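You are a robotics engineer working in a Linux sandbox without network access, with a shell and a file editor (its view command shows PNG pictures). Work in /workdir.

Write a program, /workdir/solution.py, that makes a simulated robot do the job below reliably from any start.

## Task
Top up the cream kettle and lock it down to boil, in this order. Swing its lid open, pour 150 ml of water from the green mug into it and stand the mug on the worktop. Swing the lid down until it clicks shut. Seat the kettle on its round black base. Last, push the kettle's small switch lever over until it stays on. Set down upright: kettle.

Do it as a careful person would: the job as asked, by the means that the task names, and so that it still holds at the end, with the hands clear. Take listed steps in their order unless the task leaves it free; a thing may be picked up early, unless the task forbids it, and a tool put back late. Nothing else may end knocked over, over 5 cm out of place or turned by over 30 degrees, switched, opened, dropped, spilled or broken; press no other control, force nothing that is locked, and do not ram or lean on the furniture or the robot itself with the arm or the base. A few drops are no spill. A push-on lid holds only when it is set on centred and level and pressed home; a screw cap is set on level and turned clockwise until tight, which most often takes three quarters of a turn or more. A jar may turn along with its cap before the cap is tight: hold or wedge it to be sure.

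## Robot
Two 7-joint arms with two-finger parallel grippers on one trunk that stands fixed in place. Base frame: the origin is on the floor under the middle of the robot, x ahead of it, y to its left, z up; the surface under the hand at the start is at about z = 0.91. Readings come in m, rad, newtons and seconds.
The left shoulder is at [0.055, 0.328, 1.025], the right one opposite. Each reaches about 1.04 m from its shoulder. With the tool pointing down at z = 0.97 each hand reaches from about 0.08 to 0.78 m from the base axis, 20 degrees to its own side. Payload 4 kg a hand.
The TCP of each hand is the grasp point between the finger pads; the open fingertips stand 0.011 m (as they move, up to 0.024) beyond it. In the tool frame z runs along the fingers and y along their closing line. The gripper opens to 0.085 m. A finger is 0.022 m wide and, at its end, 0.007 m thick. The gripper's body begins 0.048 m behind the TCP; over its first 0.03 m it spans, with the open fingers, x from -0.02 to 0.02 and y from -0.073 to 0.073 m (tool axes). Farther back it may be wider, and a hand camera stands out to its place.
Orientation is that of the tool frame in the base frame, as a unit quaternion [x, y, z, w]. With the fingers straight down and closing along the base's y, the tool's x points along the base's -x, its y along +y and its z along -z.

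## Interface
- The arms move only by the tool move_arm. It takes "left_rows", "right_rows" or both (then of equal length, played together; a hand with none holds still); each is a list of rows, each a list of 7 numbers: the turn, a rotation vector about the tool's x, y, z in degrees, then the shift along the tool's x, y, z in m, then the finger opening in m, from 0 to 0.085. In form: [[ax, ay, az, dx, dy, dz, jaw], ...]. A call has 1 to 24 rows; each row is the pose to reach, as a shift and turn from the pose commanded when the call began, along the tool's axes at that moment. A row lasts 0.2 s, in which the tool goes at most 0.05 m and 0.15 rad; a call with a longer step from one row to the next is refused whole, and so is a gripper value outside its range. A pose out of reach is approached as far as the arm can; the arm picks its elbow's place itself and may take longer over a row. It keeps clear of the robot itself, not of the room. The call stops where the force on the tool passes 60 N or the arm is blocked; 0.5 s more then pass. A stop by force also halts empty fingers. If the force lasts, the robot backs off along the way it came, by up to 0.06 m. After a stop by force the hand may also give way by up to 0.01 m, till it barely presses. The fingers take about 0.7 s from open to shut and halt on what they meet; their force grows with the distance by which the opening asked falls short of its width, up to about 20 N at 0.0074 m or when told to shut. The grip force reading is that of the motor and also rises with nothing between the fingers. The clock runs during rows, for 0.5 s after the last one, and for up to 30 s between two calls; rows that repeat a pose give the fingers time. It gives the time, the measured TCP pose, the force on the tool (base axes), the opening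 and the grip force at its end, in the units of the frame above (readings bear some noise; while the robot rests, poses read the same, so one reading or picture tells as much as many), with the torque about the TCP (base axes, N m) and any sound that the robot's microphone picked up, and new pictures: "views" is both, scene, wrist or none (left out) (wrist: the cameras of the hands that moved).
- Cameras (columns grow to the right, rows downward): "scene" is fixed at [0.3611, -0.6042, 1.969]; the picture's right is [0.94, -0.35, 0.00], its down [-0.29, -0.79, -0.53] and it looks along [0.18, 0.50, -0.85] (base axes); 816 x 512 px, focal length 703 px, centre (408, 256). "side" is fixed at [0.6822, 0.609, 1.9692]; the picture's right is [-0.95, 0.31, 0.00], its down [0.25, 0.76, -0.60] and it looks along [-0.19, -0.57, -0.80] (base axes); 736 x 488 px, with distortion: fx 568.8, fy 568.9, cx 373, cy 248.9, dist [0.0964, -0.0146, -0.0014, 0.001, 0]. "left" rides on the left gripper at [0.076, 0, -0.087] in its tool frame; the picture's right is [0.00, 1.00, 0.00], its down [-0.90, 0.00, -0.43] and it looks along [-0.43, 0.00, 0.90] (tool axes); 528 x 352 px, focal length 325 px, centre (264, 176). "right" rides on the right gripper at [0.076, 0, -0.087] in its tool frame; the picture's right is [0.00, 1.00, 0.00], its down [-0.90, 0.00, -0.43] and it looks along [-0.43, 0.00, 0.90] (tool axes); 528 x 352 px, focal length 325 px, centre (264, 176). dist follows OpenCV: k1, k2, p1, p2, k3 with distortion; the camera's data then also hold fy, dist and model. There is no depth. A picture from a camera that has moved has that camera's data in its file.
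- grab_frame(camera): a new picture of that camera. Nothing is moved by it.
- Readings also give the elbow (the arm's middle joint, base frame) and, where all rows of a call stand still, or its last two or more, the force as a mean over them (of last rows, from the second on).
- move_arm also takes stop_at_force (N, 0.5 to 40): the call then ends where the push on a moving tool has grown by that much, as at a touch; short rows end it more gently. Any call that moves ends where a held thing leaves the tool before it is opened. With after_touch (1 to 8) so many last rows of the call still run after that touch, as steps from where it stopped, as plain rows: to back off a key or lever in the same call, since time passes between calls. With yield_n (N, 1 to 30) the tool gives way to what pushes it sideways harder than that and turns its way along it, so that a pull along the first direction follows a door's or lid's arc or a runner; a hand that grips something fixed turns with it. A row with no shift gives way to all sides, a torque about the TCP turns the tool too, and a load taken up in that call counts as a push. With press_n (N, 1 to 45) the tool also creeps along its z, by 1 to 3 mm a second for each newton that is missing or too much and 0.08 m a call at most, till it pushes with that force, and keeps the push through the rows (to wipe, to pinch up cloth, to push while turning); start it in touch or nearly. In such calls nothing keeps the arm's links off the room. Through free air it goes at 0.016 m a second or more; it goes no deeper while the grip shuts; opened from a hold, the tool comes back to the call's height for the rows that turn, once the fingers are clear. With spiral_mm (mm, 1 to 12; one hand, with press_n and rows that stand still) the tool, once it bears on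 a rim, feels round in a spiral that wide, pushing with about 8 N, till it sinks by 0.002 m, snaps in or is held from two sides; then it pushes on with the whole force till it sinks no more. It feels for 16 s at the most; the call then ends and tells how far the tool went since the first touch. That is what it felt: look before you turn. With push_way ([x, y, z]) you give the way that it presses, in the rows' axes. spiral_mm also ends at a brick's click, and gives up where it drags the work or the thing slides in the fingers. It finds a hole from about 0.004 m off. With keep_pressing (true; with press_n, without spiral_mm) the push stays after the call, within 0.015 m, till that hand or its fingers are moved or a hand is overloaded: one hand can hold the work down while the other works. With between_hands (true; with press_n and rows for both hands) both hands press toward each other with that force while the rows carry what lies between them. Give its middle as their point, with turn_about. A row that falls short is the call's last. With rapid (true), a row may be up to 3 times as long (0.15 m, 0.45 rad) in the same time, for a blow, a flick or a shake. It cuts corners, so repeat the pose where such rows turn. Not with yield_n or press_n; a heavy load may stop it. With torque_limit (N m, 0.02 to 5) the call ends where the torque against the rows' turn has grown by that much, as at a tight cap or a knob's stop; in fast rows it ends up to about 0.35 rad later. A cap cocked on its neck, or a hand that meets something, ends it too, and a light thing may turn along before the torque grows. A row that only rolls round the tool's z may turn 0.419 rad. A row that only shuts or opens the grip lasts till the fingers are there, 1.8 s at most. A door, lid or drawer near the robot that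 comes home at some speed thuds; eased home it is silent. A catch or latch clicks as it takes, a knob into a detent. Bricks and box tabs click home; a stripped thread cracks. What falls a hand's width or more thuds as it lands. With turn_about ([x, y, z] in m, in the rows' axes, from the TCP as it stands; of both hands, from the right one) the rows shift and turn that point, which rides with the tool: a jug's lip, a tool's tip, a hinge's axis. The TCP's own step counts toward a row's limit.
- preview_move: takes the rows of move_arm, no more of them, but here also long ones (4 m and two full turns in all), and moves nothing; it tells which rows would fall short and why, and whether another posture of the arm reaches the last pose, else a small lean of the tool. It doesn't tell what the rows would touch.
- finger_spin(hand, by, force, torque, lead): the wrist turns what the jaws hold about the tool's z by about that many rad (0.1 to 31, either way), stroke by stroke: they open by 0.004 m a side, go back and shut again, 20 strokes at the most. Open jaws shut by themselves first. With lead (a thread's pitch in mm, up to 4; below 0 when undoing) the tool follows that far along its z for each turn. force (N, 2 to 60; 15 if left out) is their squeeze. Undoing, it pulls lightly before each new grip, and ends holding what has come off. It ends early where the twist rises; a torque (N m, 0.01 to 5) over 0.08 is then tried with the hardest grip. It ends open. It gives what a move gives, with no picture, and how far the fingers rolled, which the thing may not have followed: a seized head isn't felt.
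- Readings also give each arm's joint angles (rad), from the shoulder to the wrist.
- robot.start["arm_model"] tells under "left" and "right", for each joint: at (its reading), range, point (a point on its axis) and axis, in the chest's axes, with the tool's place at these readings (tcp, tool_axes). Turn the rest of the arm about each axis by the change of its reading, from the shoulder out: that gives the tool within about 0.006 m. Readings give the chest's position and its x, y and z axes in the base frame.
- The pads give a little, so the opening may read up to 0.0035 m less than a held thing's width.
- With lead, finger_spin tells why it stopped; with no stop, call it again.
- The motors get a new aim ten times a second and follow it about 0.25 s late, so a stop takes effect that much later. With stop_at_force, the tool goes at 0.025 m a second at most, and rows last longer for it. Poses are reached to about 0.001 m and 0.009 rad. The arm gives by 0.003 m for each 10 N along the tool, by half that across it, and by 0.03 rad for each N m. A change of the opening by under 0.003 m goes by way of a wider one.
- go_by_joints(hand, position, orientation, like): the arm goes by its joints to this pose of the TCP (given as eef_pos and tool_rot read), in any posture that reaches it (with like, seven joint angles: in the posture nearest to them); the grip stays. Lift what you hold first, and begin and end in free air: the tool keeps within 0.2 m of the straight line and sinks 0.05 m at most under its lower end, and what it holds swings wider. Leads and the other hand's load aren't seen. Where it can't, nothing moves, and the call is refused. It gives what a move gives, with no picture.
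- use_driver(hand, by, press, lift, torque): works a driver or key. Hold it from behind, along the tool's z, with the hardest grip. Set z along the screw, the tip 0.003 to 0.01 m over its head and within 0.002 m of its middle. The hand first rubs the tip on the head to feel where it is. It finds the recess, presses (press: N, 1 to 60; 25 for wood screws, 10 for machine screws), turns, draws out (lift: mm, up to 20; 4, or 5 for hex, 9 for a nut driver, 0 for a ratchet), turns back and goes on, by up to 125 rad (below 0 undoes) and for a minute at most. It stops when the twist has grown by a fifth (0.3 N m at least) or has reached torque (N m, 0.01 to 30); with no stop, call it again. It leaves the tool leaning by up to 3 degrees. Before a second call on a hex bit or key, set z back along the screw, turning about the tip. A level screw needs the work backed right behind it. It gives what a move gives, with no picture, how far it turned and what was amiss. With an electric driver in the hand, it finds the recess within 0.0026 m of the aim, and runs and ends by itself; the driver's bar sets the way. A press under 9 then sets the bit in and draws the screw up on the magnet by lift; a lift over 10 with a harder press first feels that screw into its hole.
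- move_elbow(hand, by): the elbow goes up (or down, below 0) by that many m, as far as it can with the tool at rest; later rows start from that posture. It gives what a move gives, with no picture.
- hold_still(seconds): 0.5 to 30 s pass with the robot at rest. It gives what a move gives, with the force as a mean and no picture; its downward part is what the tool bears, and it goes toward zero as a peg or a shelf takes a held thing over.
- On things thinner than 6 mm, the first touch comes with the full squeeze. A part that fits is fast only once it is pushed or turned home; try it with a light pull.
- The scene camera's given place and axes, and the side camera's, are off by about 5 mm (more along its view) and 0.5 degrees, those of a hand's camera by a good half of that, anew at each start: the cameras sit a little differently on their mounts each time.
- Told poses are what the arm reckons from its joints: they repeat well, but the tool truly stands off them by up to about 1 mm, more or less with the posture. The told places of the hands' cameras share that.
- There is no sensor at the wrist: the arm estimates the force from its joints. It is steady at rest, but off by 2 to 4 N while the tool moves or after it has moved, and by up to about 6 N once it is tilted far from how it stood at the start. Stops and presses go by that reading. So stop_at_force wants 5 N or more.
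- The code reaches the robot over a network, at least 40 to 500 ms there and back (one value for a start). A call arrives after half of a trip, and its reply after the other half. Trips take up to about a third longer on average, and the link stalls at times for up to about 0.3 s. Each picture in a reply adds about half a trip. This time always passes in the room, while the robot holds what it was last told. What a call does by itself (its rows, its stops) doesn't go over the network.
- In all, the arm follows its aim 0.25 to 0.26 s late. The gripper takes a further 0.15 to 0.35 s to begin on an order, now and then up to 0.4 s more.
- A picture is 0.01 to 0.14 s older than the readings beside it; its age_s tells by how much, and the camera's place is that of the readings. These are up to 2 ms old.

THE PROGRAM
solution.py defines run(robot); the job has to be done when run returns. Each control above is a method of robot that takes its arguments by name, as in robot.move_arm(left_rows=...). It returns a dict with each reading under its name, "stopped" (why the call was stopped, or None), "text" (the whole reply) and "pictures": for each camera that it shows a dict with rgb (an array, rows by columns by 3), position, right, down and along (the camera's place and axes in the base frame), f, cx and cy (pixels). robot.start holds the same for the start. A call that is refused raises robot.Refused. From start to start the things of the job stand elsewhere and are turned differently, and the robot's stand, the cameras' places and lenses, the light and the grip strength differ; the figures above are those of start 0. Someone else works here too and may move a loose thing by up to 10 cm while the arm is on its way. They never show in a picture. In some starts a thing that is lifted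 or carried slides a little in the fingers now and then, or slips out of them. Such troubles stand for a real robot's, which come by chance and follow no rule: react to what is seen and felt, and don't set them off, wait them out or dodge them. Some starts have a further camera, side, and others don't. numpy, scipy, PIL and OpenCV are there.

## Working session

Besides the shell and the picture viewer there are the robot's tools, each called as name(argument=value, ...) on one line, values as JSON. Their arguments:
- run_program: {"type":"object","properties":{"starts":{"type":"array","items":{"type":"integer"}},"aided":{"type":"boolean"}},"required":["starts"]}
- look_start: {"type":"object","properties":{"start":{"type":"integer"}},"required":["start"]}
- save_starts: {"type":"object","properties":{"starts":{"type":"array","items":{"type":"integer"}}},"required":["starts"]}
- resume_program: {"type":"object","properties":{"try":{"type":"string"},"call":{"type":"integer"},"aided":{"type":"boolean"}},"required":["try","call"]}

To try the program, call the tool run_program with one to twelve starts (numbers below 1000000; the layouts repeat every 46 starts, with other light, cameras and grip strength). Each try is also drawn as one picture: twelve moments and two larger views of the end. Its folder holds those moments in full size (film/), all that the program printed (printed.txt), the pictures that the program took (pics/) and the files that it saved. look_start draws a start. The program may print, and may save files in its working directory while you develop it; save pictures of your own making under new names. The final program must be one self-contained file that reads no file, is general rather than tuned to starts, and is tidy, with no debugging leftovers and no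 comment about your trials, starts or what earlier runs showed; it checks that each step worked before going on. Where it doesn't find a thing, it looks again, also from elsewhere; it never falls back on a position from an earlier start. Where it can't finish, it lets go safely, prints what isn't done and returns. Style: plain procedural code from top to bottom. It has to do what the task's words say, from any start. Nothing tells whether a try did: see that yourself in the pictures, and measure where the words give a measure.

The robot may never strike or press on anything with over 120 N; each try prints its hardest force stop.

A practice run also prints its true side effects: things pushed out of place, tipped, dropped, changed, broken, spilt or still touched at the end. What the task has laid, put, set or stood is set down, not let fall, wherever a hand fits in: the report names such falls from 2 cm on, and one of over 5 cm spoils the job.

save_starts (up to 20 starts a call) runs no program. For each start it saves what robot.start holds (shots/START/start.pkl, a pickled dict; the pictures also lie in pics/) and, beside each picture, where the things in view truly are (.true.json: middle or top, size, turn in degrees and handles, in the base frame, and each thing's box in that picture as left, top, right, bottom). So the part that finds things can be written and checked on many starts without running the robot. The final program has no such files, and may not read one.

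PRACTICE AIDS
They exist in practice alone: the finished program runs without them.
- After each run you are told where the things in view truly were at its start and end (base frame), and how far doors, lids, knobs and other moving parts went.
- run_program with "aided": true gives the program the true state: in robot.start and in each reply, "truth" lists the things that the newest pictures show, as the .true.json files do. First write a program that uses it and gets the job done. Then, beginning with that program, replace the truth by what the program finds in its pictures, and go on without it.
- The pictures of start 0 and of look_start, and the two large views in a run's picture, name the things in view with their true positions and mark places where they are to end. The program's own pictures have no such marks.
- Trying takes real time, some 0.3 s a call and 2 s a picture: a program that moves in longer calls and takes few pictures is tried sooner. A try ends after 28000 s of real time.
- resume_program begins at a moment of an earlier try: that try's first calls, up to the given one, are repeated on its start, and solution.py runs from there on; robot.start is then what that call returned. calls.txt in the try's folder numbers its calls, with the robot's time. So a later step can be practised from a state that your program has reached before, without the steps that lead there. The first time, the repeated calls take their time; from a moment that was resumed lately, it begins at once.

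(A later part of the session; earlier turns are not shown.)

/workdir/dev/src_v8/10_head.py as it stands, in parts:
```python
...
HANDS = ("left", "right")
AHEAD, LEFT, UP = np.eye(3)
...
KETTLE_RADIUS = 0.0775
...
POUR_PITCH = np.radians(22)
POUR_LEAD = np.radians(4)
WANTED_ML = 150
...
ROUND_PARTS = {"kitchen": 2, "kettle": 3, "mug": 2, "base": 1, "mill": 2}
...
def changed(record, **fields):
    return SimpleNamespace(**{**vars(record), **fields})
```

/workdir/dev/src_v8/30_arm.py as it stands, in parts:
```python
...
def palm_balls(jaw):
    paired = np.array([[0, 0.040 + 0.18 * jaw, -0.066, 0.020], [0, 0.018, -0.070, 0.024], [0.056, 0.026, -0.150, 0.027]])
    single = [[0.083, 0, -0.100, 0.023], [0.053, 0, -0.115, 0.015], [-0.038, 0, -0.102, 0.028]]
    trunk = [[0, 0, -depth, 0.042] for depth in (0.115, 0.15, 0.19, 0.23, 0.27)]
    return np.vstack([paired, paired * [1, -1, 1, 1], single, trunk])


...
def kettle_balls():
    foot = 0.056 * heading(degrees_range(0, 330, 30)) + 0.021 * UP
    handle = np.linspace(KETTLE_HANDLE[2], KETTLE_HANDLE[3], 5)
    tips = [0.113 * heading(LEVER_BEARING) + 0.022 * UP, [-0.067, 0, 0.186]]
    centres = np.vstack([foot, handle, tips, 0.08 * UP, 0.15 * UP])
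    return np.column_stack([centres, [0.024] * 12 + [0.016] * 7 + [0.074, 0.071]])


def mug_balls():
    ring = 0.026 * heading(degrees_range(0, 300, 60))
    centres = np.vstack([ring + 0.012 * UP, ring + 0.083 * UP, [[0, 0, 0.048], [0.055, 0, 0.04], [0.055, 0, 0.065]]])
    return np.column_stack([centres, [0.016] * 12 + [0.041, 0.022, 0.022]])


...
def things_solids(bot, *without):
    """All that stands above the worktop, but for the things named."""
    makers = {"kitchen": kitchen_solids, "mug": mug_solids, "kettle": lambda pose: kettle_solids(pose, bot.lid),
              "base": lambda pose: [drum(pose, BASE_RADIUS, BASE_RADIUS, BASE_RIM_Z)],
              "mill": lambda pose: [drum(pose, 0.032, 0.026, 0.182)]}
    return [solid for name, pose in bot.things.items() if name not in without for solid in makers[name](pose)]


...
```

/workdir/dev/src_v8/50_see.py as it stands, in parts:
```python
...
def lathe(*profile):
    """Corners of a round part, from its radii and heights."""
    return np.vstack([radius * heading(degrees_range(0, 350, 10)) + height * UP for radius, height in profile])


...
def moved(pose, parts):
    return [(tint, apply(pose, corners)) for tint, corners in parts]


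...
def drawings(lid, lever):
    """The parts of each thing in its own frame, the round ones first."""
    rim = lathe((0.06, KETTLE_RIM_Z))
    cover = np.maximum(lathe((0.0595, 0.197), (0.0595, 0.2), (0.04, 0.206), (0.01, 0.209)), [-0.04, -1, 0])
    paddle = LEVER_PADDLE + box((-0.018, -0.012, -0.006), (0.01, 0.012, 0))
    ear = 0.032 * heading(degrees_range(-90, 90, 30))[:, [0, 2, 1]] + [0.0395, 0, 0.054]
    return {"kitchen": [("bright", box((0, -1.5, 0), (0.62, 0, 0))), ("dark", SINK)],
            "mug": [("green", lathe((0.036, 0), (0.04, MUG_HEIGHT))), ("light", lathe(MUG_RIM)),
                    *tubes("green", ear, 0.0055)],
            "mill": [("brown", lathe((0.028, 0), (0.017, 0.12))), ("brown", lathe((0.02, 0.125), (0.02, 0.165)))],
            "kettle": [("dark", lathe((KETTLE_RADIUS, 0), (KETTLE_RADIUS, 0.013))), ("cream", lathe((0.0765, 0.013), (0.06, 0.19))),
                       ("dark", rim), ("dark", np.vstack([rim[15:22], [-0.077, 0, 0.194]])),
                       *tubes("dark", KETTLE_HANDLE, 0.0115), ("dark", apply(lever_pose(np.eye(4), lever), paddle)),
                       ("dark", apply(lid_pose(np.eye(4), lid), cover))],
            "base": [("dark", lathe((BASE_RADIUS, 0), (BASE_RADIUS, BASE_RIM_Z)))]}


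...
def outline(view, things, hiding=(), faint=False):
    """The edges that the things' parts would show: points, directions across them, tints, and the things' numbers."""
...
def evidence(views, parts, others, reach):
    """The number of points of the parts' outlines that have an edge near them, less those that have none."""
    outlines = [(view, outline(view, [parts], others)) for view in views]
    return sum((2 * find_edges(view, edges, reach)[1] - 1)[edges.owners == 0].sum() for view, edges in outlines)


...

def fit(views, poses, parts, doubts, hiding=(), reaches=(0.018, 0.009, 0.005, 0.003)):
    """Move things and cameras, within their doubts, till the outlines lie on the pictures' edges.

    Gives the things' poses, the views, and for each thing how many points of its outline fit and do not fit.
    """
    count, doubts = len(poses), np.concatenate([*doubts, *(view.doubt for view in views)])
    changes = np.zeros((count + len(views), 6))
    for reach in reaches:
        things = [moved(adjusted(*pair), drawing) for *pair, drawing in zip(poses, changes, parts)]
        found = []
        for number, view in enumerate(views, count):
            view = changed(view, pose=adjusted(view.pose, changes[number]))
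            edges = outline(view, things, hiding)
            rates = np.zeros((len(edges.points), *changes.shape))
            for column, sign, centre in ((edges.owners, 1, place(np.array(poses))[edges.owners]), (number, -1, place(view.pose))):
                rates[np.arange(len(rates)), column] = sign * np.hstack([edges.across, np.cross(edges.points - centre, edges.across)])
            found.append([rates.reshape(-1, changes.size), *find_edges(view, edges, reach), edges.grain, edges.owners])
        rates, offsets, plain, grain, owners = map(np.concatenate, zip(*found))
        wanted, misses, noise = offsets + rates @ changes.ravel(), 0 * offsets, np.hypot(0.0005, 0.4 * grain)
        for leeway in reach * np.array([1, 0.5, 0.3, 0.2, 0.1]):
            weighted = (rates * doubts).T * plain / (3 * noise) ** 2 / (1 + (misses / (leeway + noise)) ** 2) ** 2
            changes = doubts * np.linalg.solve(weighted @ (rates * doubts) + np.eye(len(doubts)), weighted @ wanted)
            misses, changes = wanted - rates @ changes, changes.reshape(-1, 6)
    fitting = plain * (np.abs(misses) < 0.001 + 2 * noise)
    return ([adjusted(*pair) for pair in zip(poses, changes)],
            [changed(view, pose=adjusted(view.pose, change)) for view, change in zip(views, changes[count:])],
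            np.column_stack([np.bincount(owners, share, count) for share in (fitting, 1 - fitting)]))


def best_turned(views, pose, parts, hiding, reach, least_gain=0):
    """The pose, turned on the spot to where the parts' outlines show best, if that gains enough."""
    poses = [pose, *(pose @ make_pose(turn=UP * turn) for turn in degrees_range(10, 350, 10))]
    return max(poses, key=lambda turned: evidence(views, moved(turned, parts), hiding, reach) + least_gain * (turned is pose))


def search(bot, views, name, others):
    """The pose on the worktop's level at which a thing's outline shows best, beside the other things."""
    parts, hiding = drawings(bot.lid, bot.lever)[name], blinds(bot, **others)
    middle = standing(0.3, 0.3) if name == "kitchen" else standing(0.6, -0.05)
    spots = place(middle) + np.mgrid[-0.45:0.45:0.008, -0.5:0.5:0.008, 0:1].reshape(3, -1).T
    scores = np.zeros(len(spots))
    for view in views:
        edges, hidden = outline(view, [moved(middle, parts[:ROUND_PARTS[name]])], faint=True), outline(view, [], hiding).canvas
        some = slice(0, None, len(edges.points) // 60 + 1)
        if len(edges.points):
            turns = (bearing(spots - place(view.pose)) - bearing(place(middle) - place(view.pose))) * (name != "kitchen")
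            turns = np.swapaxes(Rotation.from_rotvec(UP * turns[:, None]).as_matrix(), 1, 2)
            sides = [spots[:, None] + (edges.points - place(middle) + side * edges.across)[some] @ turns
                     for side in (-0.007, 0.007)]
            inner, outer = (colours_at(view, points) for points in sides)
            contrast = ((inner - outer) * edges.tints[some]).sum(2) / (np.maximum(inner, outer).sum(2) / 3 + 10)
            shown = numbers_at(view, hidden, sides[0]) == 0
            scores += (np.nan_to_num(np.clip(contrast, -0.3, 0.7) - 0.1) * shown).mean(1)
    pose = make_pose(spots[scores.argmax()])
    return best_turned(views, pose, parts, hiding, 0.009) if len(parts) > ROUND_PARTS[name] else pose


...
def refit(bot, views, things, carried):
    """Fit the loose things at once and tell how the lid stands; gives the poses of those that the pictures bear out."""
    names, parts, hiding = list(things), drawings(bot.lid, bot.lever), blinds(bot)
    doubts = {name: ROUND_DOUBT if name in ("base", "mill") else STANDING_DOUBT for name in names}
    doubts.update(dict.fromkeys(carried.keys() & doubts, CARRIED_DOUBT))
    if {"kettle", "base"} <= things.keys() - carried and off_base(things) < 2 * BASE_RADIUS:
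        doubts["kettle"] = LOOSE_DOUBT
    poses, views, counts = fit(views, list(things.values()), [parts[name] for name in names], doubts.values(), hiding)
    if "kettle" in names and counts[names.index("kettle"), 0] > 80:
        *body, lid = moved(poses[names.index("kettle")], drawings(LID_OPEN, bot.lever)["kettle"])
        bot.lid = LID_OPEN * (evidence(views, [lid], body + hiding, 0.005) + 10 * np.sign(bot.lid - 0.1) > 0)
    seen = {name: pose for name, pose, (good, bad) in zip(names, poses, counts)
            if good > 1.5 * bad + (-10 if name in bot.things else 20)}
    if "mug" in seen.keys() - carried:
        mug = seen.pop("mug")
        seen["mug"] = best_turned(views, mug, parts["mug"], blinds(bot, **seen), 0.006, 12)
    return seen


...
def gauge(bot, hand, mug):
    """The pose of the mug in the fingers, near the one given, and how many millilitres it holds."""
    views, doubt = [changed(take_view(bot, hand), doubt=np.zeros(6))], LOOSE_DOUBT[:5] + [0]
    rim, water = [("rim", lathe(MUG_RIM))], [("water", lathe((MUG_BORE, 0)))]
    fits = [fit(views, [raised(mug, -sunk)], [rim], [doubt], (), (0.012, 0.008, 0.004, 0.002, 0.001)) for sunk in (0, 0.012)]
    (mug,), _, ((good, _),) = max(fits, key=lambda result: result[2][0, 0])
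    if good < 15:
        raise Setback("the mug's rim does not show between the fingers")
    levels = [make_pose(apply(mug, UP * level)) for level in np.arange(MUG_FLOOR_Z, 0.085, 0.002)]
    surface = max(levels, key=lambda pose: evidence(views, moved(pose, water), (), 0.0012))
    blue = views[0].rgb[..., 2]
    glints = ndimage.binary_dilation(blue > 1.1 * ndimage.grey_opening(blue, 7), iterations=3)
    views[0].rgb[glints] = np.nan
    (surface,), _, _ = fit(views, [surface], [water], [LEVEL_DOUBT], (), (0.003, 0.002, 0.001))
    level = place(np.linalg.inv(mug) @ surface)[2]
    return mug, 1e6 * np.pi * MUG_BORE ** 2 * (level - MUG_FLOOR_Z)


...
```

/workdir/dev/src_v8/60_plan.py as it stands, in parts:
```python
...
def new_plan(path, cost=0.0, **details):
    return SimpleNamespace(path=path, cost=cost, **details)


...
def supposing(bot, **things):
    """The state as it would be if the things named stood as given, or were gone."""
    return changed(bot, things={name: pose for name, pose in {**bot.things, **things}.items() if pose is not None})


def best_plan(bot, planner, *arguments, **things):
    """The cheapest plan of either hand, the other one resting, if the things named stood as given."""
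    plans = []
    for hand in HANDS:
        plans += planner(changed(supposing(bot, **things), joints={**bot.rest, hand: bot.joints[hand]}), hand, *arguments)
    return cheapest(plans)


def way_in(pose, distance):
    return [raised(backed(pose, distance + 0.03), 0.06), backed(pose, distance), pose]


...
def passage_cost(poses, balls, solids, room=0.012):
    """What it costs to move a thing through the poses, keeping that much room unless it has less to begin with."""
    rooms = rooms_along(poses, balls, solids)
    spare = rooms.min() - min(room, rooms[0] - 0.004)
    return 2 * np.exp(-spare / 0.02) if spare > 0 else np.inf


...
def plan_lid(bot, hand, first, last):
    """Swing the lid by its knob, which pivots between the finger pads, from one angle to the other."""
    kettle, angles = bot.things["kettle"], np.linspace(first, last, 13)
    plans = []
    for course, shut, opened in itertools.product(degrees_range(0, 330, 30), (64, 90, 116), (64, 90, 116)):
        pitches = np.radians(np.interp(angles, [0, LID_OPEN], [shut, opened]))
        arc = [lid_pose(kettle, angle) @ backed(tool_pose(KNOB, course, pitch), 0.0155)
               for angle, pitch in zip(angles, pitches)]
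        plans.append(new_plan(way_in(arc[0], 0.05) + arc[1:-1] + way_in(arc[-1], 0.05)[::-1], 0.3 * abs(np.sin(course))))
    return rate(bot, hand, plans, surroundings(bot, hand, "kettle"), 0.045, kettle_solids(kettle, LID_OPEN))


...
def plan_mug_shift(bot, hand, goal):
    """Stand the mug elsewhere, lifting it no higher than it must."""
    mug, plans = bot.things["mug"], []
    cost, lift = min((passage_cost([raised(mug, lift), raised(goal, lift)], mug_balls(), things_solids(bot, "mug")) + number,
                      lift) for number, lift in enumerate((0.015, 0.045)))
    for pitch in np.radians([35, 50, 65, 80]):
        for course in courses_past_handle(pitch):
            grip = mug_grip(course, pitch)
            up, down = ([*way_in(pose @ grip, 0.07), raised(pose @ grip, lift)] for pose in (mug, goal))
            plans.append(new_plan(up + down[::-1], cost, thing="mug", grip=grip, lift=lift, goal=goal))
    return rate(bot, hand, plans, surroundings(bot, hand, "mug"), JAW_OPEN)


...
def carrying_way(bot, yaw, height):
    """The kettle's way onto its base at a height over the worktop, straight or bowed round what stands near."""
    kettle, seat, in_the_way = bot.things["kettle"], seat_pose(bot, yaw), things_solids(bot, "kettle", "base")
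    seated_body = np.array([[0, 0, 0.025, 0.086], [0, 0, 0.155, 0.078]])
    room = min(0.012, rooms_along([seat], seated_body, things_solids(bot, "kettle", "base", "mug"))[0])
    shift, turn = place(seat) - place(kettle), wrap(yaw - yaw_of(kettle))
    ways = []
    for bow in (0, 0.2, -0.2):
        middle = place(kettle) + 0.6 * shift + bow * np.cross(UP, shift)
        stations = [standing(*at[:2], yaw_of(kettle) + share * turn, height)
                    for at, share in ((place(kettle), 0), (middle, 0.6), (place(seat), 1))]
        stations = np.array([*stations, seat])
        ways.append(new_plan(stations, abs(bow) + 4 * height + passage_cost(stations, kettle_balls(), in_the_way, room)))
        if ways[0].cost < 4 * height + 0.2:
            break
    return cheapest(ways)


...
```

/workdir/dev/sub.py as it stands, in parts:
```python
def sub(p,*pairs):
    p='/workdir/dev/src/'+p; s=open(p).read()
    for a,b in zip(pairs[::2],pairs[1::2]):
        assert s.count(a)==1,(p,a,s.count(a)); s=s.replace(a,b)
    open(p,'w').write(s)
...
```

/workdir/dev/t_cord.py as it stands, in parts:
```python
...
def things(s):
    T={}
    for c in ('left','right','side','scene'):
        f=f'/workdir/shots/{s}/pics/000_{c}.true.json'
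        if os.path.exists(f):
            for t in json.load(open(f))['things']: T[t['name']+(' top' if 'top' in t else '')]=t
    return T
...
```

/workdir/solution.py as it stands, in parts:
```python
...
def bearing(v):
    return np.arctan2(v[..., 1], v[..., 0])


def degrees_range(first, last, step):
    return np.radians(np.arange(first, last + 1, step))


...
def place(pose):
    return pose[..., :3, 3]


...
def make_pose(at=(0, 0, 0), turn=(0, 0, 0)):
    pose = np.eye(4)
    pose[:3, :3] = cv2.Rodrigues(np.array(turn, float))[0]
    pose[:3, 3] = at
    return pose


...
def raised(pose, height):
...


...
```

```bash
cd /workdir/dev; python3 - <<'E'
from sub import *
sub('10_head.py','POUR_LEAD = np.radians(4)','POUR_LEAD = np.radians(4.3)')
sub('30_arm.py','''    paired = np.array([[0, 0.040 + 0.18 * jaw, -0.066, 0.020], [0, 0.018, -0.070, 0.024], [0.056, 0.026, -0.150, 0.027]])
''','''    paired = np.array([[0, 0.040 + 0.18 * jaw, -0.066, 0.020], [0, 0.018, -0.070, 0.024],
                       [0.056, 0.026, -0.150, 0.027]])
''')
sub('50_see.py','''            "kettle": [("dark", lathe((KETTLE_RADIUS, 0), (KETTLE_RADIUS, 0.013))), ("cream", lathe((0.0765, 0.013), (0.06, 0.19))),
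''','''            "kettle": [("dark", lathe((KETTLE_RADIUS, 0), (KETTLE_RADIUS, 0.013))),
                       ("cream", lathe((0.0765, 0.013), (0.06, 0.19))),
''','''            for column, sign, centre in ((edges.owners, 1, place(np.array(poses))[edges.owners]), (number, -1, place(view.pose))):
                rates[np.arange(len(rates)), column] = sign * np.hstack([edges.across, np.cross(edges.points - centre, edges.across)])
''','''            rates[np.arange(len(rates)), edges.owners] = edge_rates(edges, place(np.array(poses))[edges.owners])
            rates[:, number] = -edge_rates(edges, place(view.pose))
''','''def fit(views, poses''','''def edge_rates(edges, centre):
    """How fast each point of an outline moves across it, for three shifts and three turns about a centre."""
    return np.hstack([edges.across, np.cross(edges.points - centre, edges.across)])


def fit(views, poses''','''    poses = [pose, *(pose @ make_pose(turn=UP * turn) for turn in degrees_range(10, 350, 10))]
    return max(poses, key=lambda turned: evidence(views, moved(turned, parts), hiding, reach) + least_gain * (turned is pose))
''','''    poses = [pose @ make_pose(turn=UP * turn) for turn in degrees_range(0, 350, 10)]
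    scores = [evidence(views, moved(turned, parts), hiding, reach) for turned in poses]
    return poses[np.argmax(scores)] if max(scores) > scores[0] + least_gain else pose
''','''        edges, hidden = outline(view, [moved(middle, parts[:ROUND_PARTS[name]])], faint=True), outline(view, [], hiding).canvas
''','''        edges = outline(view, [moved(middle, parts[:ROUND_PARTS[name]])], faint=True)
        eye, hidden = place(view.pose), outline(view, [], hiding).canvas
''','''(bearing(spots - place(view.pose)) - bearing(place(middle) - place(view.pose)))''','''(bearing(spots - eye) - bearing(place(middle) - eye))''',
'''    fits = [fit(views, [raised(mug, -sunk)], [rim], [doubt], (), (0.012, 0.008, 0.004, 0.002, 0.001)) for sunk in (0, 0.012)]
''','''    fits = [fit(views, [raised(mug, -sunk)], [rim], [doubt], (), (0.012, 0.008, 0.004, 0.002, 0.001))
            for sunk in (0, 0.012)]
''','''    """Fit the loose things at once and tell how the lid stands; gives the poses of those that the pictures bear out."""''',
'''    """Fit the things at once and tell how the lid stands; gives the poses of those that the pictures bear out."""''')
sub('60_plan.py','''    plans = []
    for hand in HANDS:
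        plans += planner(changed(supposing(bot, **things), joints={**bot.rest, hand: bot.joints[hand]}), hand, *arguments)
''','''    state, plans = supposing(bot, **things), []
    for hand in HANDS:
        plans += planner(changed(state, joints={**bot.rest, hand: bot.joints[hand]}), hand, *arguments)
''','''        plans.append(new_plan(way_in(arc[0], 0.05) + arc[1:-1] + way_in(arc[-1], 0.05)[::-1], 0.3 * abs(np.sin(course))))
''','''        path = way_in(arc[0], 0.05) + arc[1:-1] + way_in(arc[-1], 0.05)[::-1]
        plans.append(new_plan(path, 0.3 * abs(np.sin(course))))
''','''    mug, plans = bot.things["mug"], []
    cost, lift = min((passage_cost([raised(mug, lift), raised(goal, lift)], mug_balls(), things_solids(bot, "mug")) + number,
                      lift) for number, lift in enumerate((0.015, 0.045)))
''','''    mug, in_the_way, plans = bot.things["mug"], things_solids(bot, "mug"), []
    cost, lift = min((number + passage_cost([raised(mug, lift), raised(goal, lift)], mug_balls(), in_the_way), lift)
                     for number, lift in enumerate((0.015, 0.045)))
''','''        ways.append(new_plan(stations, abs(bow) + 4 * height + passage_cost(stations, kettle_balls(), in_the_way, room)))
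''','''        passage = passage_cost(stations, kettle_balls(), in_the_way, room)
        ways.append(new_plan(stations, abs(bow) + 4 * height + passage))
''')
E
./build.sh; awk 'length>120' ../solution.py | wc -l; sed -n '/^def stand_mug/,/^# -.*the kettle/p;/^def seat_kettle/,$p' ../solution.py
```

```text
1
def stand_mug(bot, spot):
    """Lower the mug until it stands at the spot, however it now sits in the fingers."""
    plan = bot.plan
    carry_mug(bot, raised(spot, 0.02))
    with contextlib.suppress(Setback):
        check_mug(bot)
    if not feel(bot, plan.hand, [raised(spot, 0.004) @ plan.grip], 8):
        feel(bot, plan.hand, [raised(spot, -0.003) @ plan.grip], 6, speed=0.006)
    bot.things["mug"] = spot


def shift_mug(bot, plan):
    take_mug(bot, plan)
    spot = bot.things["mug"]
    try:
        carry_mug(bot, raised(spot, plan.lift))
        check_mug(bot)
        carry_mug(bot, raised(plan.goal, plan.lift))
        spot = plan.goal
    finally:
        stand_mug(bot, spot)


def tilt_that_keeps(water):
    """The tilt at which so many millilitres stay in the mug."""
    return np.radians(np.interp(water, [0, 25, 57, 86, 117, 177, 200, 320], [81, 74, 69, 64, 59, 50, 46, 15]))


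def tip_mug(bot, water, keep):
    """Tip the mug over the kettle in one even pour, till it keeps about so much of its water, and right it."""
    plan = bot.plan
    brim, last = tilt_that_keeps(water), tilt_that_keeps(keep) + POUR_LEAD
    steady = min(brim + 0.14, last)
    rows = np.cumsum([0, 2, brim / 0.08, 5, (last - steady) / 0.032 + 0.1, 3, (last - 0.3) / 0.135, 3, 2])
    tilts = np.interp(np.arange(1, rows[-1] + 1), rows, [0, 0.06, brim - 0.175, steady, last, last, 0.3, 0.05, 0])
    poses = [pouring_pose(bot.things["kettle"], plan.direction, plan.lip, tilt) @ plan.grip for tilt in tilts]
    for part in np.split(poses, [int(rows[2])]):
        if play(bot, plan.hand, part):
            raise Setback("the pouring was stopped")


def pour(bot):
    plan = best_plan(bot, plan_pour)
    if plan.cost > 5.5 and rearrange(bot, move_before_filling(bot)):
        return
    readings = [take_mug(bot, plan)]
    spot = bot.things["mug"]
    try:
        carry_mug(bot, raised(spot, MUG_LIFT))
        for over_kettle in (False, True, True, True, False):
            pause(bot, 1.5)
            readings.append(check_mug(bot))
            if bot.mugful:
                bot.poured = bot.mugful - readings[-1]
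            if bot.poured > WANTED_ML - SPARE_ML:
                break
            look(bot, "kettle", mug=held(bot))
            if not bot.lid:
                raise Setback("the lid does not stand open")
            carry_mug(bot, pouring_pose(bot.things["kettle"], plan.direction, plan.lip, 0))
            if over_kettle:
                bot.mugful = bot.mugful or np.median(readings)
                tip_mug(bot, bot.mugful - bot.poured, bot.mugful - WANTED_ML)
    finally:
        carry_mug(bot, raised(spot, MUG_LIFT))
        stand_mug(bot, spot)


# ---------------------------------------------------------------- the kettle
def seat_kettle(bot):
    levers = lever_costs(bot)
    if rearrange(bot, slide_toward(bot, place_to_carry_from(bot, levers))):
        return
    plan = best_plan(bot, plan_carry, levers)
    if np.isfinite(plan.cost) or not rearrange(bot, shift_before_carrying(bot, levers)):
        carry_kettle(bot, plan)
        bot.presses = 0


def switch_on(bot):
    plan = best_plan(bot, plan_press)
    path = reach(bot, plan, "kettle")
    feel(bot, plan.hand, [raised(path[3], -0.016)], 12, speed=0.01)
    glide(bot, plan.hand, path[2::-1], speed=0.06)
    bot.plan = None
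    set_jaw(bot, plan.hand, 0.045)
    bot.lever = LEVER_ON * lamp_is_lit(bot, plan.hand)
    bot.presses += 1


# ---------------------------------------------------------------- the job

def off_seat(bot):
    """How far the kettle's foot is, at the most, from where it belongs on the base."""
    kettle, foot = bot.things["kettle"], lathe((KETTLE_RADIUS, 0))
    return np.linalg.norm(apply(kettle, foot) - apply(seat_pose(bot, yaw_of(kettle)), foot), axis=1).max()


def is_seated(bot):
    return off_base(bot.things) < 0.011 and off_seat(bot) < 0.02


def steps_left(bot):
    """The parts of the job that are not done, in their order."""
    filled = bot.poured > WANTED_ML - SPARE_ML
    steps = [("open the lid", open_lid, filled or bot.lid),
             ("pour the water", pour, filled),
             ("shut the lid", shut_lid, filled and not bot.lid and bot.clicks),
             ("seat the kettle", seat_kettle, bot.lever or not missing(bot) and is_seated(bot) and bot.presses < 2),
             ("switch it on", switch_on, bot.lever)]
    return {words: step for words, step, done in steps if not done}


def run(robot):
    bot = wake(robot)
    tries = collections.Counter()
    while TRIES not in tries.values():
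        words = "find the things"
        try:
            stand_back(bot)
            survey(bot)
            if not steps_left(bot):
                break
            words, step = next(iter(steps_left(bot).items()))
            step(bot)
        except (Setback, robot.Refused) as trouble:
            print(f"Could not {words}: {trouble}")
        tries[words] += 1
    with contextlib.suppress(Setback, robot.Refused):
        stand_back(bot)
    if steps_left(bot):
        print("Not done:", ", ".join(steps_left(bot)))
    else:
        print(f"Done, with {bot.poured:.0f} ml poured.")
```

```bash
cd /workdir; ls; ls dev; wc -l solution.py; awk 'length>120' solution.py
```

```text
__pycache__
dev
pics
runs
shots
solution.py
start0
view
__pycache__
build.sh
cam.py
dbg.py
e1.py
e10.py
e11.py
e2.py
e3.py
e4.py
e5.py
e6.py
e7.py
e8.py
e9.py
ev.sh
gl.py
kin0.py
level.py
lg.sh
lib0.py
mock.py
mont.py
nopour.py
quiet.py
spyrun.py
src
src_v1
src_v2
src_v3
src_v4
src_v5
src_v6
src_v7
src_v8
st.sh
stub.py
sub.py
summ.py
t_arr.py
t_b.py
t_c.py
t_c2.py
t_c3.py
t_cc.py
t_cord.py
t_d.py
t_e.py
t_g.py
t_g2.py
t_h.py
t_hv.py
t_hv2.py
t_hv3.py
t_job.py
t_l.py
t_map.py
t_mv.py
t_mv2.py
t_o.py
t_plan.py
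t_plug.py
t_r.py
t_s2.py
t_slide.py
t_st.py
t_sw.py
t_tq.py
t_tq2.py
t_v1.py
t_v2.py
t_v3.py
t_v4.py
t_v5.py
t_v6.py
t_v7.py
t_v8.py
t_v9.py
vis.py
watch.py
1591 solution.py
    grips = [(make_pose([0.092, 0, 0.181], AHEAD * np.radians(lean)) @ tool_pose(0 * UP, np.pi, np.radians(pitch), roll),
```

```bash
cd /workdir; sed -n 1,520p solution.py
```

```text
"""Top up the kettle from the green mug, shut it, seat it on its base and switch it on."""

import collections
import contextlib
import functools
import heapq
import itertools
from types import SimpleNamespace

import cv2
import numpy as np
from scipy import ndimage
from scipy.spatial.transform import Rotation

HANDS = ("left", "right")
AHEAD, LEFT, UP = np.eye(3)
WORKTOP_Z = 0.91
TRIES = 10
JAW_OPEN = 0.085
SHOULDER_TORQUE = 34.8
ELBOW_SWIVELS = (0, -35, 35, -65, 65)
LEVEL_ELBOW_SWIVELS = (-85, 85)
CAMERA_AT = np.array([0.076, 0.0, -0.087])
CAMERA_ALONG = np.array([-0.4306, 0.0, 0.9025])

# Kettle frame: origin under the middle of the body, x toward the handle, z up.
KETTLE_RADIUS = 0.0775
KNOB = np.array([-0.0128, 0.0, 0.2225])
KNOB_WIDTH = HANDLE_WIDTH = 0.0236
HINGE = np.array([0.0616, 0.0, 0.199])
LID_OPEN = np.radians(82)
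LID_OVERRUN = np.radians(2)
KETTLE_RIM_Z = 0.196
KETTLE_HANDLE = np.array([[0.061, 0, 0.179], [0.103, 0, 0.180], [0.122, 0, 0.162],
                          [0.1255, 0, 0.064], [0.109, 0, 0.044], [0.080, 0, 0.0365]])
LEVER_BEARING = np.radians(-60)
LEVER_PIVOT = np.array([0.072, 0.0, 0.022])
LEVER_PADDLE = np.array([0.116, 0.0, 0.026])
LEVER_ON = np.radians(14)
KETTLE_LOAD = (1.5, (-0.09, 0, 0))
HOOK_ROLL = np.radians(11)
HOOK_RISE = 0.014

# Mug frame: origin under the middle of the body, x toward the handle, z up.
MUG_RADIUS = 0.039
MUG_HEIGHT = 0.095
MUG_RIM = (0.0383, 0.0975)
MUG_BORE = 0.0352
MUG_FLOOR_Z = 0.011
MUG_LOAD = (0.46, (0, 0, 0))
MUG_LIFT = 0.226
POUR_PITCH = np.radians(22)
POUR_LEAD = np.radians(4.3)
WANTED_ML = 150
SPARE_ML = 10

BASE_RADIUS = 0.0895
BASE_RIM_Z = 0.023
BASE_SEAT_Z = 0.017
HOVER_Z = 0.028

# Kitchen frame: origin at the worktop's front left corner, x toward the wall.
SINK = np.array([[0.092, -0.782, 0], [0.597, -0.782, 0], [0.597, -1.312, 0], [0.092, -1.312, 0]])
PLUG = np.array([0.61, -0.3, 0.17])

# Weights of red, green and blue that tell a part from the light worktop.
TINTS = {"light": (0, 0, 0), "bright": (0.8, 0.8, 0.8), "dark": (-0.5, -0.5, -0.5), "cream": (3, 1, -4),
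         "green": (-1.6, 1.6, -0.8), "brown": (1.5, -1.5, -1), "rim": (4, -6, 2), "water": (-3.5, -0.7, 2.1),
         "blind": (np.nan,) * 3}
LOOSE_THINGS = ("mug", "mill", "kettle", "base")
ROUND_PARTS = {"kitchen": 2, "kettle": 3, "mug": 2, "base": 1, "mill": 2}

# How far off a pose may be: three shifts and three turns.
FIXED_CAMERA_DOUBT = [0.006] * 3 + [0.008] * 3
HAND_CAMERA_DOUBT = [0.002] * 3 + [0.005] * 3
STANDING_DOUBT = [0.02, 0.02, 0, 0, 0, 0.2]
ROUND_DOUBT = [0.02, 0.02, 0, 0, 0, 0]
LEVEL_DOUBT = [0.001, 0.001, 0.01, 0, 0, 0]
CARRIED_DOUBT = [0.003] * 3 + [0.03] * 3
LOOSE_DOUBT = [0.02] * 3 + [0.2] * 3

# Poses (x, y, yaw) that suit the arms' reach.
HANDY_KETTLE = (0.54, -0.09, np.radians(-98))
HANDY_MUG = (0.53, 0.18, np.radians(40))
TURNING_PLACE = (0.5, -0.27, 0.0)
BEFORE_FAR_BASE = (0.68, -0.09, np.radians(-128))


class Setback(Exception):
    """A step did not work out this time."""


def changed(record, **fields):
    return SimpleNamespace(**{**vars(record), **fields})


# ---------------------------------------------------------------- geometry
# A pose is a 4 x 4 matrix; the helpers also take stacks of them.

def unit(v):
    v = np.asarray(v, float)
    return v / np.maximum(np.linalg.norm(v, axis=-1, keepdims=True), 1e-12)


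def wrap(angle):
    return (angle + np.pi) % (2 * np.pi) - np.pi


def heading(angle):
    return np.stack([np.cos(angle), np.sin(angle), np.zeros_like(angle, float)], -1)


def bearing(v):
    return np.arctan2(v[..., 1], v[..., 0])


def degrees_range(first, last, step):
    return np.radians(np.arange(first, last + 1, step))


def yaw_of(pose):
    return bearing(axis(pose, 0))


def place(pose):
    return pose[..., :3, 3]


def axis(pose, index):
    return pose[..., :3, index]


def make_pose(at=(0, 0, 0), turn=(0, 0, 0)):
    pose = np.eye(4)
    pose[:3, :3] = cv2.Rodrigues(np.array(turn, float))[0]
    pose[:3, 3] = at
    return pose


def turn_about(point, turn):
    return make_pose(point, turn) @ make_pose(-np.asarray(point, float))


def pose_along(at, z, x):
    """The pose at a point whose z axis is given and whose x axis is as near to x as can be."""
    z = unit(z)
    x = unit(x - z * np.dot(x, z))
    pose = np.eye(4)
    pose[:3] = np.column_stack([x, np.cross(z, x), z, at])
    return pose


def tool_pose(at, course, pitch, roll=0.0):
    """The tool pointing along a course and pitched down; without roll its camera is on top."""
    level = np.array([[0, 0, 1, 0], [0, -1, 0, 0], [1, 0, 0, 0], [0, 0, 0, 1]])
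    return make_pose(at, UP * course) @ make_pose(turn=LEFT * pitch) @ level @ make_pose(turn=UP * roll)


def standing(x, y, yaw=0.0, height=0.0):
    return make_pose([x, y, WORKTOP_Z + height], UP * yaw)


def raised(pose, height):
    return make_pose(UP * height) @ pose


def backed(pose, distance):
    return pose @ make_pose(-UP * distance)


def apply(pose, points):
    points = np.asarray(points, float)
    shift = place(pose) if points.ndim == 1 else place(pose)[..., None, :]
    return points @ np.swapaxes(pose[..., :3, :3], -1, -2) + shift


def turn_between(a, b):
    """Rotation vector, in base axes, from pose a to pose b."""
    return Rotation.from_matrix(b[..., :3, :3] @ np.swapaxes(a[..., :3, :3], -1, -2)).as_rotvec()


def gap_between(a, b):
    return np.linalg.norm(place(b) - place(a), axis=-1), np.linalg.norm(turn_between(a, b), axis=-1)


def in_steps(poses, step, turn):
    """Poses along the straight legs between the given ones, without the first."""
    out = []
    for a, b in zip(poses[:-1], poses[1:]):
        distance, angle = gap_between(a, b)
        count = max(1, int(np.ceil(max(np.max(distance) / step, np.max(angle) / turn))))
        whole_turn = turn_between(a, b)
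        for share in np.arange(1, count + 1) / count:
            pose = a + (b - a) * share
            pose[..., :3, :3] = Rotation.from_rotvec(whole_turn * share).as_matrix() @ a[..., :3, :3]
            out.append(pose)
    return out


# ---------------------------------------------------------------- arm kinematics

def read_arm(start, hand):
    model = start["arm_model"][hand]
    chest = np.eye(4)
    chest[:3] = np.column_stack([*start["chest axes"], start["chest position"]])
    points = apply(chest, model["point"] + [model["tcp"]])
    axes = unit(np.array(model["axis"]) @ chest[:3, :3].T)
    tool = chest @ pose_along(model["tcp"], model["tool_axes"][2], model["tool_axes"][0])
    low, high = np.array(model["range"]).T
    low[3] = max(low[3], 0.25)
    return SimpleNamespace(at=np.array(model["at"]), low=low, high=high, foot=points[0], axes=axes,
                           links=np.diff(points, axis=0), tool=tool[:3, :3],
                           shoulder=np.array([*points[0, :2], points[1, 2]]),
                           skews=np.array([np.cross(np.eye(3), a) for a in axes]))


def forward(arm, joints):
    """Tool poses, joint points and joint axes for rows of joint angles."""
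    angles = np.atleast_2d(joints) - arm.at
    count = len(angles)
    sines, cosines = np.sin(angles)[..., None, None], np.cos(angles)[..., None, None]
    turns = np.eye(3) + sines * arm.skews + (1 - cosines) * (arm.skews @ arm.skews)
    points, axes = np.empty((2, count, 7, 3))
    rotation, point = np.eye(3), arm.foot
    for i in range(7):
        points[:, i], axes[:, i] = point, rotation @ arm.axes[i]
        rotation = rotation @ turns[:, i]
        point = point + rotation @ arm.links[i]
    tools = np.tile(np.eye(4), (count, 1, 1))
    tools[:, :3, :3], tools[:, :3, 3] = rotation @ arm.tool, point
    return tools, points, axes


def follow(arm, joints, targets, rounds=2):
    """The nearest joint angles that reach the targets, and by how much they fall short."""
    bending = [1, 3, 5]
    for done in range(rounds + 1):
        tools, points, axes = forward(arm, joints)
        twist = np.cross(tools[:, :3, :3], targets[..., :3, :3], axis=-2).sum(-1) / 2
        miss = np.concatenate([place(targets) - place(tools), 0.3 * twist], 1)
        if done == rounds:
            return joints, np.linalg.norm(miss, axis=1)
        rates = np.concatenate([np.cross(axes, place(tools)[:, None] - points), 0.3 * axes], 2)
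        change = (rates @ np.linalg.solve(np.swapaxes(rates, 1, 2) @ rates + 1e-4 * np.eye(6), miss[..., None]))[..., 0]
        joints = joints + change / np.maximum(1, np.abs(change).max(1, keepdims=True) / 0.4)
        joints[:, bending] = np.clip(joints[:, bending], arm.low[bending], arm.high[bending])


def postures(arm, targets, swivels):
    """Joint angles for the targets, with the elbow swung out of its highest place by the swivels."""
    (tool,), (points,), (axes,) = forward(arm, np.zeros(7))
    upper, fore, palm = np.linalg.norm(np.diff([points[1], points[3], points[5], place(tool)], axis=0), axis=1)
    rest = pose_along(UP, UP, np.cross(axes[3], UP))[:3, :3]
    signs = np.sign(axes @ (UP + axes[3]))
    span = place(targets) - palm * axis(targets, 2) - arm.shoulder
    length = np.clip(np.linalg.norm(span, axis=1), upper - fore + 0.01, upper + fore - 0.002)
    along = unit(span)
    across = unit(np.cross(UP, along))
    hinge = across * np.cos(swivels)[:, None] + np.cross(along, across) * np.sin(swivels)[:, None]
    rise = np.arccos((upper ** 2 + length ** 2 - fore ** 2) / (2 * upper * length))
    bend = np.arccos((length ** 2 - upper ** 2 - fore ** 2) / (2 * upper * fore))
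    bone = Rotation.from_rotvec(-hinge * rise[:, None]).apply(along)
    upper_arm = np.stack([np.cross(hinge, bone), hinge, bone], -1)
    forearm = upper_arm @ Rotation.from_rotvec(LEFT * bend[:, None]).as_matrix()
    wrist = np.swapaxes(forearm, 1, 2) @ targets[:, :3, :3] @ tool[:3, :3].T @ rest
    return signs * np.column_stack([*ball_joint(rest.T @ upper_arm), bend, *ball_joint(wrist)])


def ball_joint(m):
    """The angles about z, y and z that make up the rotations."""
    return np.arctan2(m[:, 1, 2], m[:, 0, 2]), np.arccos(m[:, 2, 2].clip(-1, 1)), np.arctan2(m[:, 2, 1], -m[:, 2, 0])


def twins(tracks):
    """The four joint tracks (shoulder or wrist turned over) that give the arm the same shapes."""
    out = []
    for shoulder, wrist in itertools.product((0, 1), repeat=2):
        twin = tracks * [1, 1 - 2 * shoulder, 1, 1, 1, 1 - 2 * wrist, 1]
        twin = twin + np.pi * np.array([shoulder, 0, shoulder, 0, wrist, 0, wrist])
        out.append(twin + wrap(twin[0]) - twin[0])
    return np.array(out)


def shoulder_strain(arm, joints, load):
    """The share of the shoulder's torque that it takes to hold a load: a mass at a point of the tool's frame."""
    tools, points, axes = forward(arm, joints)
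    levers = np.stack([points[:, 3], points[:, 5], place(tools), apply(tools, load[1])], -1) - points[:, 1, :, None]
    moments = np.cross(levers @ [1.98, 1.96, 1.08, load[0]], 9.81 * UP)
    return np.abs((moments * axes[:, 1]).sum(1)) / SHOULDER_TORQUE


# ---------------------------------------------------------------- clearance
# The arms and their loads are sets of balls (x, y, z, radius); the room is a list of solids.

def block(pose, low, high):
    low, high = np.array(low), np.array(high)
    return "block", pose @ make_pose((low + high) / 2), (high - low) / 2


def drum(pose, foot_radius, top_radius, height):
    return "drum", pose, (foot_radius, top_radius, height)


def rod(a, b, radius):
    return "rod", make_pose(a), (np.subtract(b, a), radius)


def distance_to(solid, points):
    kind, pose, size = solid
    local = (points - place(pose)) @ pose[:3, :3]
    if kind == "rod":
        span, radius = size
        share = np.clip(local @ span / (span @ span), 0, 1)
        return np.linalg.norm(local - share[..., None] * span, axis=-1) - radius
    if kind == "block":
        outside = np.moveaxis(np.abs(local) - size, -1, 0)
    else:
        foot_radius, top_radius, height = size
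        radius = np.interp(local[..., 2], [0, height], [foot_radius, top_radius])
        outside = np.array([np.hypot(local[..., 0], local[..., 1]) - radius,
                            np.abs(local[..., 2] - height / 2) - height / 2])
    return np.sqrt((np.maximum(outside, 0) ** 2).sum(0)) + np.minimum(outside.max(0), 0)


def room_for(solids, centres, radii):
    """Least distance, up to 0.1 m, between the solids and each row of balls."""
    least = np.full(len(centres), 0.1)
    low, high = centres.min(0), centres.max(0)
    reach = np.linalg.norm(high - low, axis=1) / 2 + radii + 0.1
    for solid in solids:
        near = distance_to(solid, (low + high) / 2) < reach
        if near.any():
            least = np.minimum(least, (distance_to(solid, centres[:, near]) - radii[near]).min(1))
    return least


def fingertip(jaw):
    """How far the fingertips stand beyond the TCP."""
    return 0.024 - 0.013 * (jaw / JAW_OPEN) ** 2.5


def finger_balls(jaw):
    tip, half = fingertip(jaw), jaw / 2
    one = np.array([[0, half + 0.004, tip - 0.008, 0.011], [0, half + 0.008, tip - 0.028, 0.013],
                    [0, half + 0.016, tip - 0.050, 0.017]])
    return np.vstack([one, one * [1, -1, 1, 1]])


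def palm_balls(jaw):
    paired = np.array([[0, 0.040 + 0.18 * jaw, -0.066, 0.020], [0, 0.018, -0.070, 0.024],
                       [0.056, 0.026, -0.150, 0.027]])
    single = [[0.083, 0, -0.100, 0.023], [0.053, 0, -0.115, 0.015], [-0.038, 0, -0.102, 0.028]]
    trunk = [[0, 0, -depth, 0.042] for depth in (0.115, 0.15, 0.19, 0.23, 0.27)]
    return np.vstack([paired, paired * [1, -1, 1, 1], single, trunk])


def link_balls(points, axes):
    shoulder, elbow, wrist = points[:, 1], points[:, 3], points[:, 5]
    centres = [shoulder + (elbow - shoulder) * share for share in (0.55, 0.7, 0.85)]
    centres += [elbow + side * 0.03 * axes[:, 3] for side in (-1, 1)]
    centres += [elbow + (wrist - elbow) * share for share in (0.2, 0.4, 0.6, 0.8)]
    centres += [wrist + side * 0.028 * axes[:, 5] for side in (-1, 1)]
    return np.stack(centres, 1), np.array([0.058] * 5 + [0.052] * 4 + [0.043] * 2)


def kitchen_solids(corner):
    """Wall, microwave, tap and plug, from the worktop's front left corner."""
    return [block(corner, (0.62, -2, -1), (1.2, 2, 2)), block(corner, (0.09, 0.08, -0.1), (0.62, 0.7, 0.215)),
            block(corner, (0.33, -1.14, 0), (0.62, -1.01, 0.37)),
            block(corner, PLUG - 0.02, PLUG + 0.02)]


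def lid_pose(kettle, lid):
    return kettle @ turn_about(HINGE, LEFT * lid)


def lid_solids(kettle, lid):
    top = lid_pose(kettle, lid)
    return [drum(top @ make_pose([0.003, 0, KETTLE_RIM_Z]), 0.06, 0.04, 0.014),
            rod(*apply(top, [KNOB - 0.012 * UP, KNOB - 0.004 * UP]), 0.012)]


def kettle_solids(kettle, lid):
    handle = apply(kettle, KETTLE_HANDLE[[0, 1, 2, 3, 5]])
    spout = apply(kettle, [[-0.045, 0, 0.17], [-0.068, 0, 0.186]])
    return [drum(kettle, 0.079, 0.063, KETTLE_RIM_Z), rod(*spout, 0.014), *lid_solids(kettle, lid),
            block(kettle @ make_pose(turn=UP * LEVER_BEARING), (0.07, -0.014, 0.016), (0.127, 0.014, 0.028)),
            *[rod(a, b, 0.012) for a, b in zip(handle[:-1], handle[1:])]]


def mug_solids(mug):
    return [drum(mug, MUG_RADIUS, MUG_RADIUS, MUG_HEIGHT), block(mug, (0.03, -0.007, 0.02), (0.076, 0.007, 0.083))]


def kettle_balls():
    foot = 0.056 * heading(degrees_range(0, 330, 30)) + 0.021 * UP
    handle = np.linspace(KETTLE_HANDLE[2], KETTLE_HANDLE[3], 5)
    tips = [0.113 * heading(LEVER_BEARING) + 0.022 * UP, [-0.067, 0, 0.186]]
    centres = np.vstack([foot, handle, tips, 0.08 * UP, 0.15 * UP])
    return np.column_stack([centres, [0.024] * 12 + [0.016] * 7 + [0.074, 0.071]])


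def mug_balls():
    ring = 0.026 * heading(degrees_range(0, 300, 60))
    centres = np.vstack([ring + 0.012 * UP, ring + 0.083 * UP, [[0, 0, 0.048], [0.055, 0, 0.04], [0.055, 0, 0.065]]])
    return np.column_stack([centres, [0.016] * 12 + [0.041, 0.022, 0.022]])


def robot_solids(bot, hand):
    """The parts of the robot that this hand's arm has to keep away from."""
    other = other_hand(hand)
    (tool,), (points,), _ = forward(bot.arm[other], bot.joints[other])
    solids = [rod(arm.shoulder - 0.4 * UP, arm.shoulder - 0.01 * UP, 0.065) for arm in bot.arm.values()]
    solids += [rod((-0.08, 0, 0.7), (-0.08, 0, 1.5), 0.04), rod((-0.03, -0.04, 1.54), (-0.03, 0.04, 1.54), 0.1),
               block(np.eye(4), (-0.2, -0.45, 0), (0.16, 0.45, 0.75)),
               rod(points[1], points[3], 0.07), rod(points[3], points[5], 0.065),
               rod(points[5], apply(tool, [0, 0, -0.03]), 0.055),
               block(tool, (-0.056, -0.075, -0.17), (0.1, 0.075, -0.04))]
    return solids


def other_hand(hand):
    return HANDS[hand == "left"]


def things_solids(bot, *without):
    """All that stands above the worktop, but for the things named."""
    makers = {"kitchen": kitchen_solids, "mug": mug_solids, "kettle": lambda pose: kettle_solids(pose, bot.lid),
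              "base": lambda pose: [drum(pose, BASE_RADIUS, BASE_RADIUS, BASE_RIM_Z)],
              "mill": lambda pose: [drum(pose, 0.032, 0.026, 0.182)]}
    return [solid for name, pose in bot.things.items() if name not in without for solid in makers[name](pose)]


def ground_solid(bot):
    """The kitchen units; until they are found, all that lies below the kettle's height."""
    if "kitchen" in bot.things:
        return block(bot.things["kitchen"], (0, -2, -1), (0.7, 0.8, 0))
    return block(standing(0.25, 0), (0, -2, -1), (1, 2, 0.23))


def surroundings(bot, hand, *without):
    return robot_solids(bot, hand) + things_solids(bot, *without) + [ground_solid(bot)]


def arm_room(arm, joints, solids, tool_balls, link_solids=()):
    """Clearance of the whole arm from the solids, and of its links alone from the link solids."""
    tools, points, axes = forward(arm, joints)
    return np.minimum(room_for(solids, apply(tools, tool_balls[:, :3]), tool_balls[:, 3]),
                      room_for([*solids, *link_solids], *link_balls(points, axes)) - 0.015)


def hand_balls(jaw):
    return np.vstack([finger_balls(jaw), palm_balls(jaw)])


# ---------------------------------------------------------------- judging paths

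def rate(bot, hand, plans, solids, jaw, link_solids=(), load=None, swivels=ELBOW_SWIVELS):
    """The plans whose paths of tool poses the arm can follow, each with its cost and its first joint angles."""
    plans = [plan for plan in plans if np.isfinite(plan.cost)]
    if not plans:
        return plans
    arm, balls = bot.arm[hand], hand_balls(jaw)
    legs = np.swapaxes(np.repeat([plan.path for plan in plans], len(swivels), 0), 0, 1)
    joints = postures(arm, legs[0], np.tile(np.radians(swivels), len(plans)))
    steps = [legs[0], *in_steps(legs, 0.05, 0.25)]
    tracks = np.zeros((len(steps), len(joints), 7))
    room, strain = np.full(len(joints), 0.1), np.zeros(len(joints))
    alive = np.arange(len(joints))
    for i, targets in enumerate(steps):
        joints, miss = follow(arm, joints, targets[alive], 2 if i else 3)
        tracks[i, alive] = joints
        room[alive] = np.minimum(room[alive], arm_room(arm, joints, solids, balls, link_solids))
        if load:
            strain[alive] = np.maximum(strain[alive], shoulder_strain(arm, joints, load))
        good = (miss < 0.002) & (room[alive] > 0.008) & (strain[alive] < 1.1)
        joints, alive = joints[good], alive[good]
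        if not len(alive):
            return []
    tracks = twins(tracks[:, alive])
    slack = np.minimum(tracks - arm.low, arm.high - tracks).min(1) / [2.5, 1, 2.5, 1, 2.5, 1, 2.5]
    costs = (2 * np.exp(-slack / 0.15).sum(-1) + 3 * np.exp(-room[alive] / 0.02)
             + np.interp(strain[alive], [0.85, 0.93, 1.1], [0, 0.7, 12])
             + 0.1 * np.abs(np.diff(tracks, axis=1)).max(-1).sum(1)
             + 0.15 * np.abs(tracks[:, 0] - bot.joints[hand]).max(-1))
    costs[slack.min(-1) < 0.04] = np.inf
    rated = {}
    for column in np.argsort(-costs.min(0)):
        twin, number = costs[:, column].argmin(), alive[column] // len(swivels)
        if np.isfinite(costs[twin, column]):
            rated[number] = changed(plans[number], hand=hand, jaw=jaw, joints=tracks[twin, 0, column],
                                    cost=plans[number].cost + costs[twin, column])
    return list(rated.values())


def joint_route(bot, hand, goal, margin):
    """The shortest chain of joint angles to the goal that keeps a margin from all things, or None."""
    arm, start, balls = bot.arm[hand], bot.joints[hand], hand_balls(bot.jaw[hand])
    own, others = robot_solids(bot, hand), things_solids(bot) + [ground_solid(bot)]

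    def room(joints):
        return np.minimum(arm_room(arm, joints, own, balls) + 0.025, arm_room(arm, joints, others, balls))

    def clear(joints):
        away = np.abs(joints[:, None] - [start, goal]).max(-1)
        return room(joints) > np.minimum(margin, (ends - 0.004 + 0.06 * away).min(1))

    ends = room(np.array([start, goal]))
    line = np.linspace(start, goal, 6)
    tools = forward(arm, line)[0]
    shifts = itertools.product((0, -0.1), (0, -0.1, 0.1), (0, 0.06, 0.14, 0.25), (0, 0.08))
    targets = np.vstack([make_pose(shift) @ backed(tools, back) for *shift, back in shifts])
    stops = follow(arm, np.tile(line, (len(targets) // len(line), 1)), targets, 5)[0]
    stops = np.vstack([stops, stops + np.random.default_rng(0).normal(0, 0.3, stops.shape)])
    stops = stops[clear(stops) & (stops > arm.low + 0.1).all(1) & (stops < arm.high - 0.1).all(1)]
    stops = np.vstack([start, goal, stops])
    to_goal = np.abs(stops - goal).max(1) + 0.25 * (np.arange(len(stops)) != 1)
    queue, reached, checks = [(0, 0, [0])], set(), 0
    while queue and checks < 1500:
        _, length, way = heapq.heappop(queue)
```

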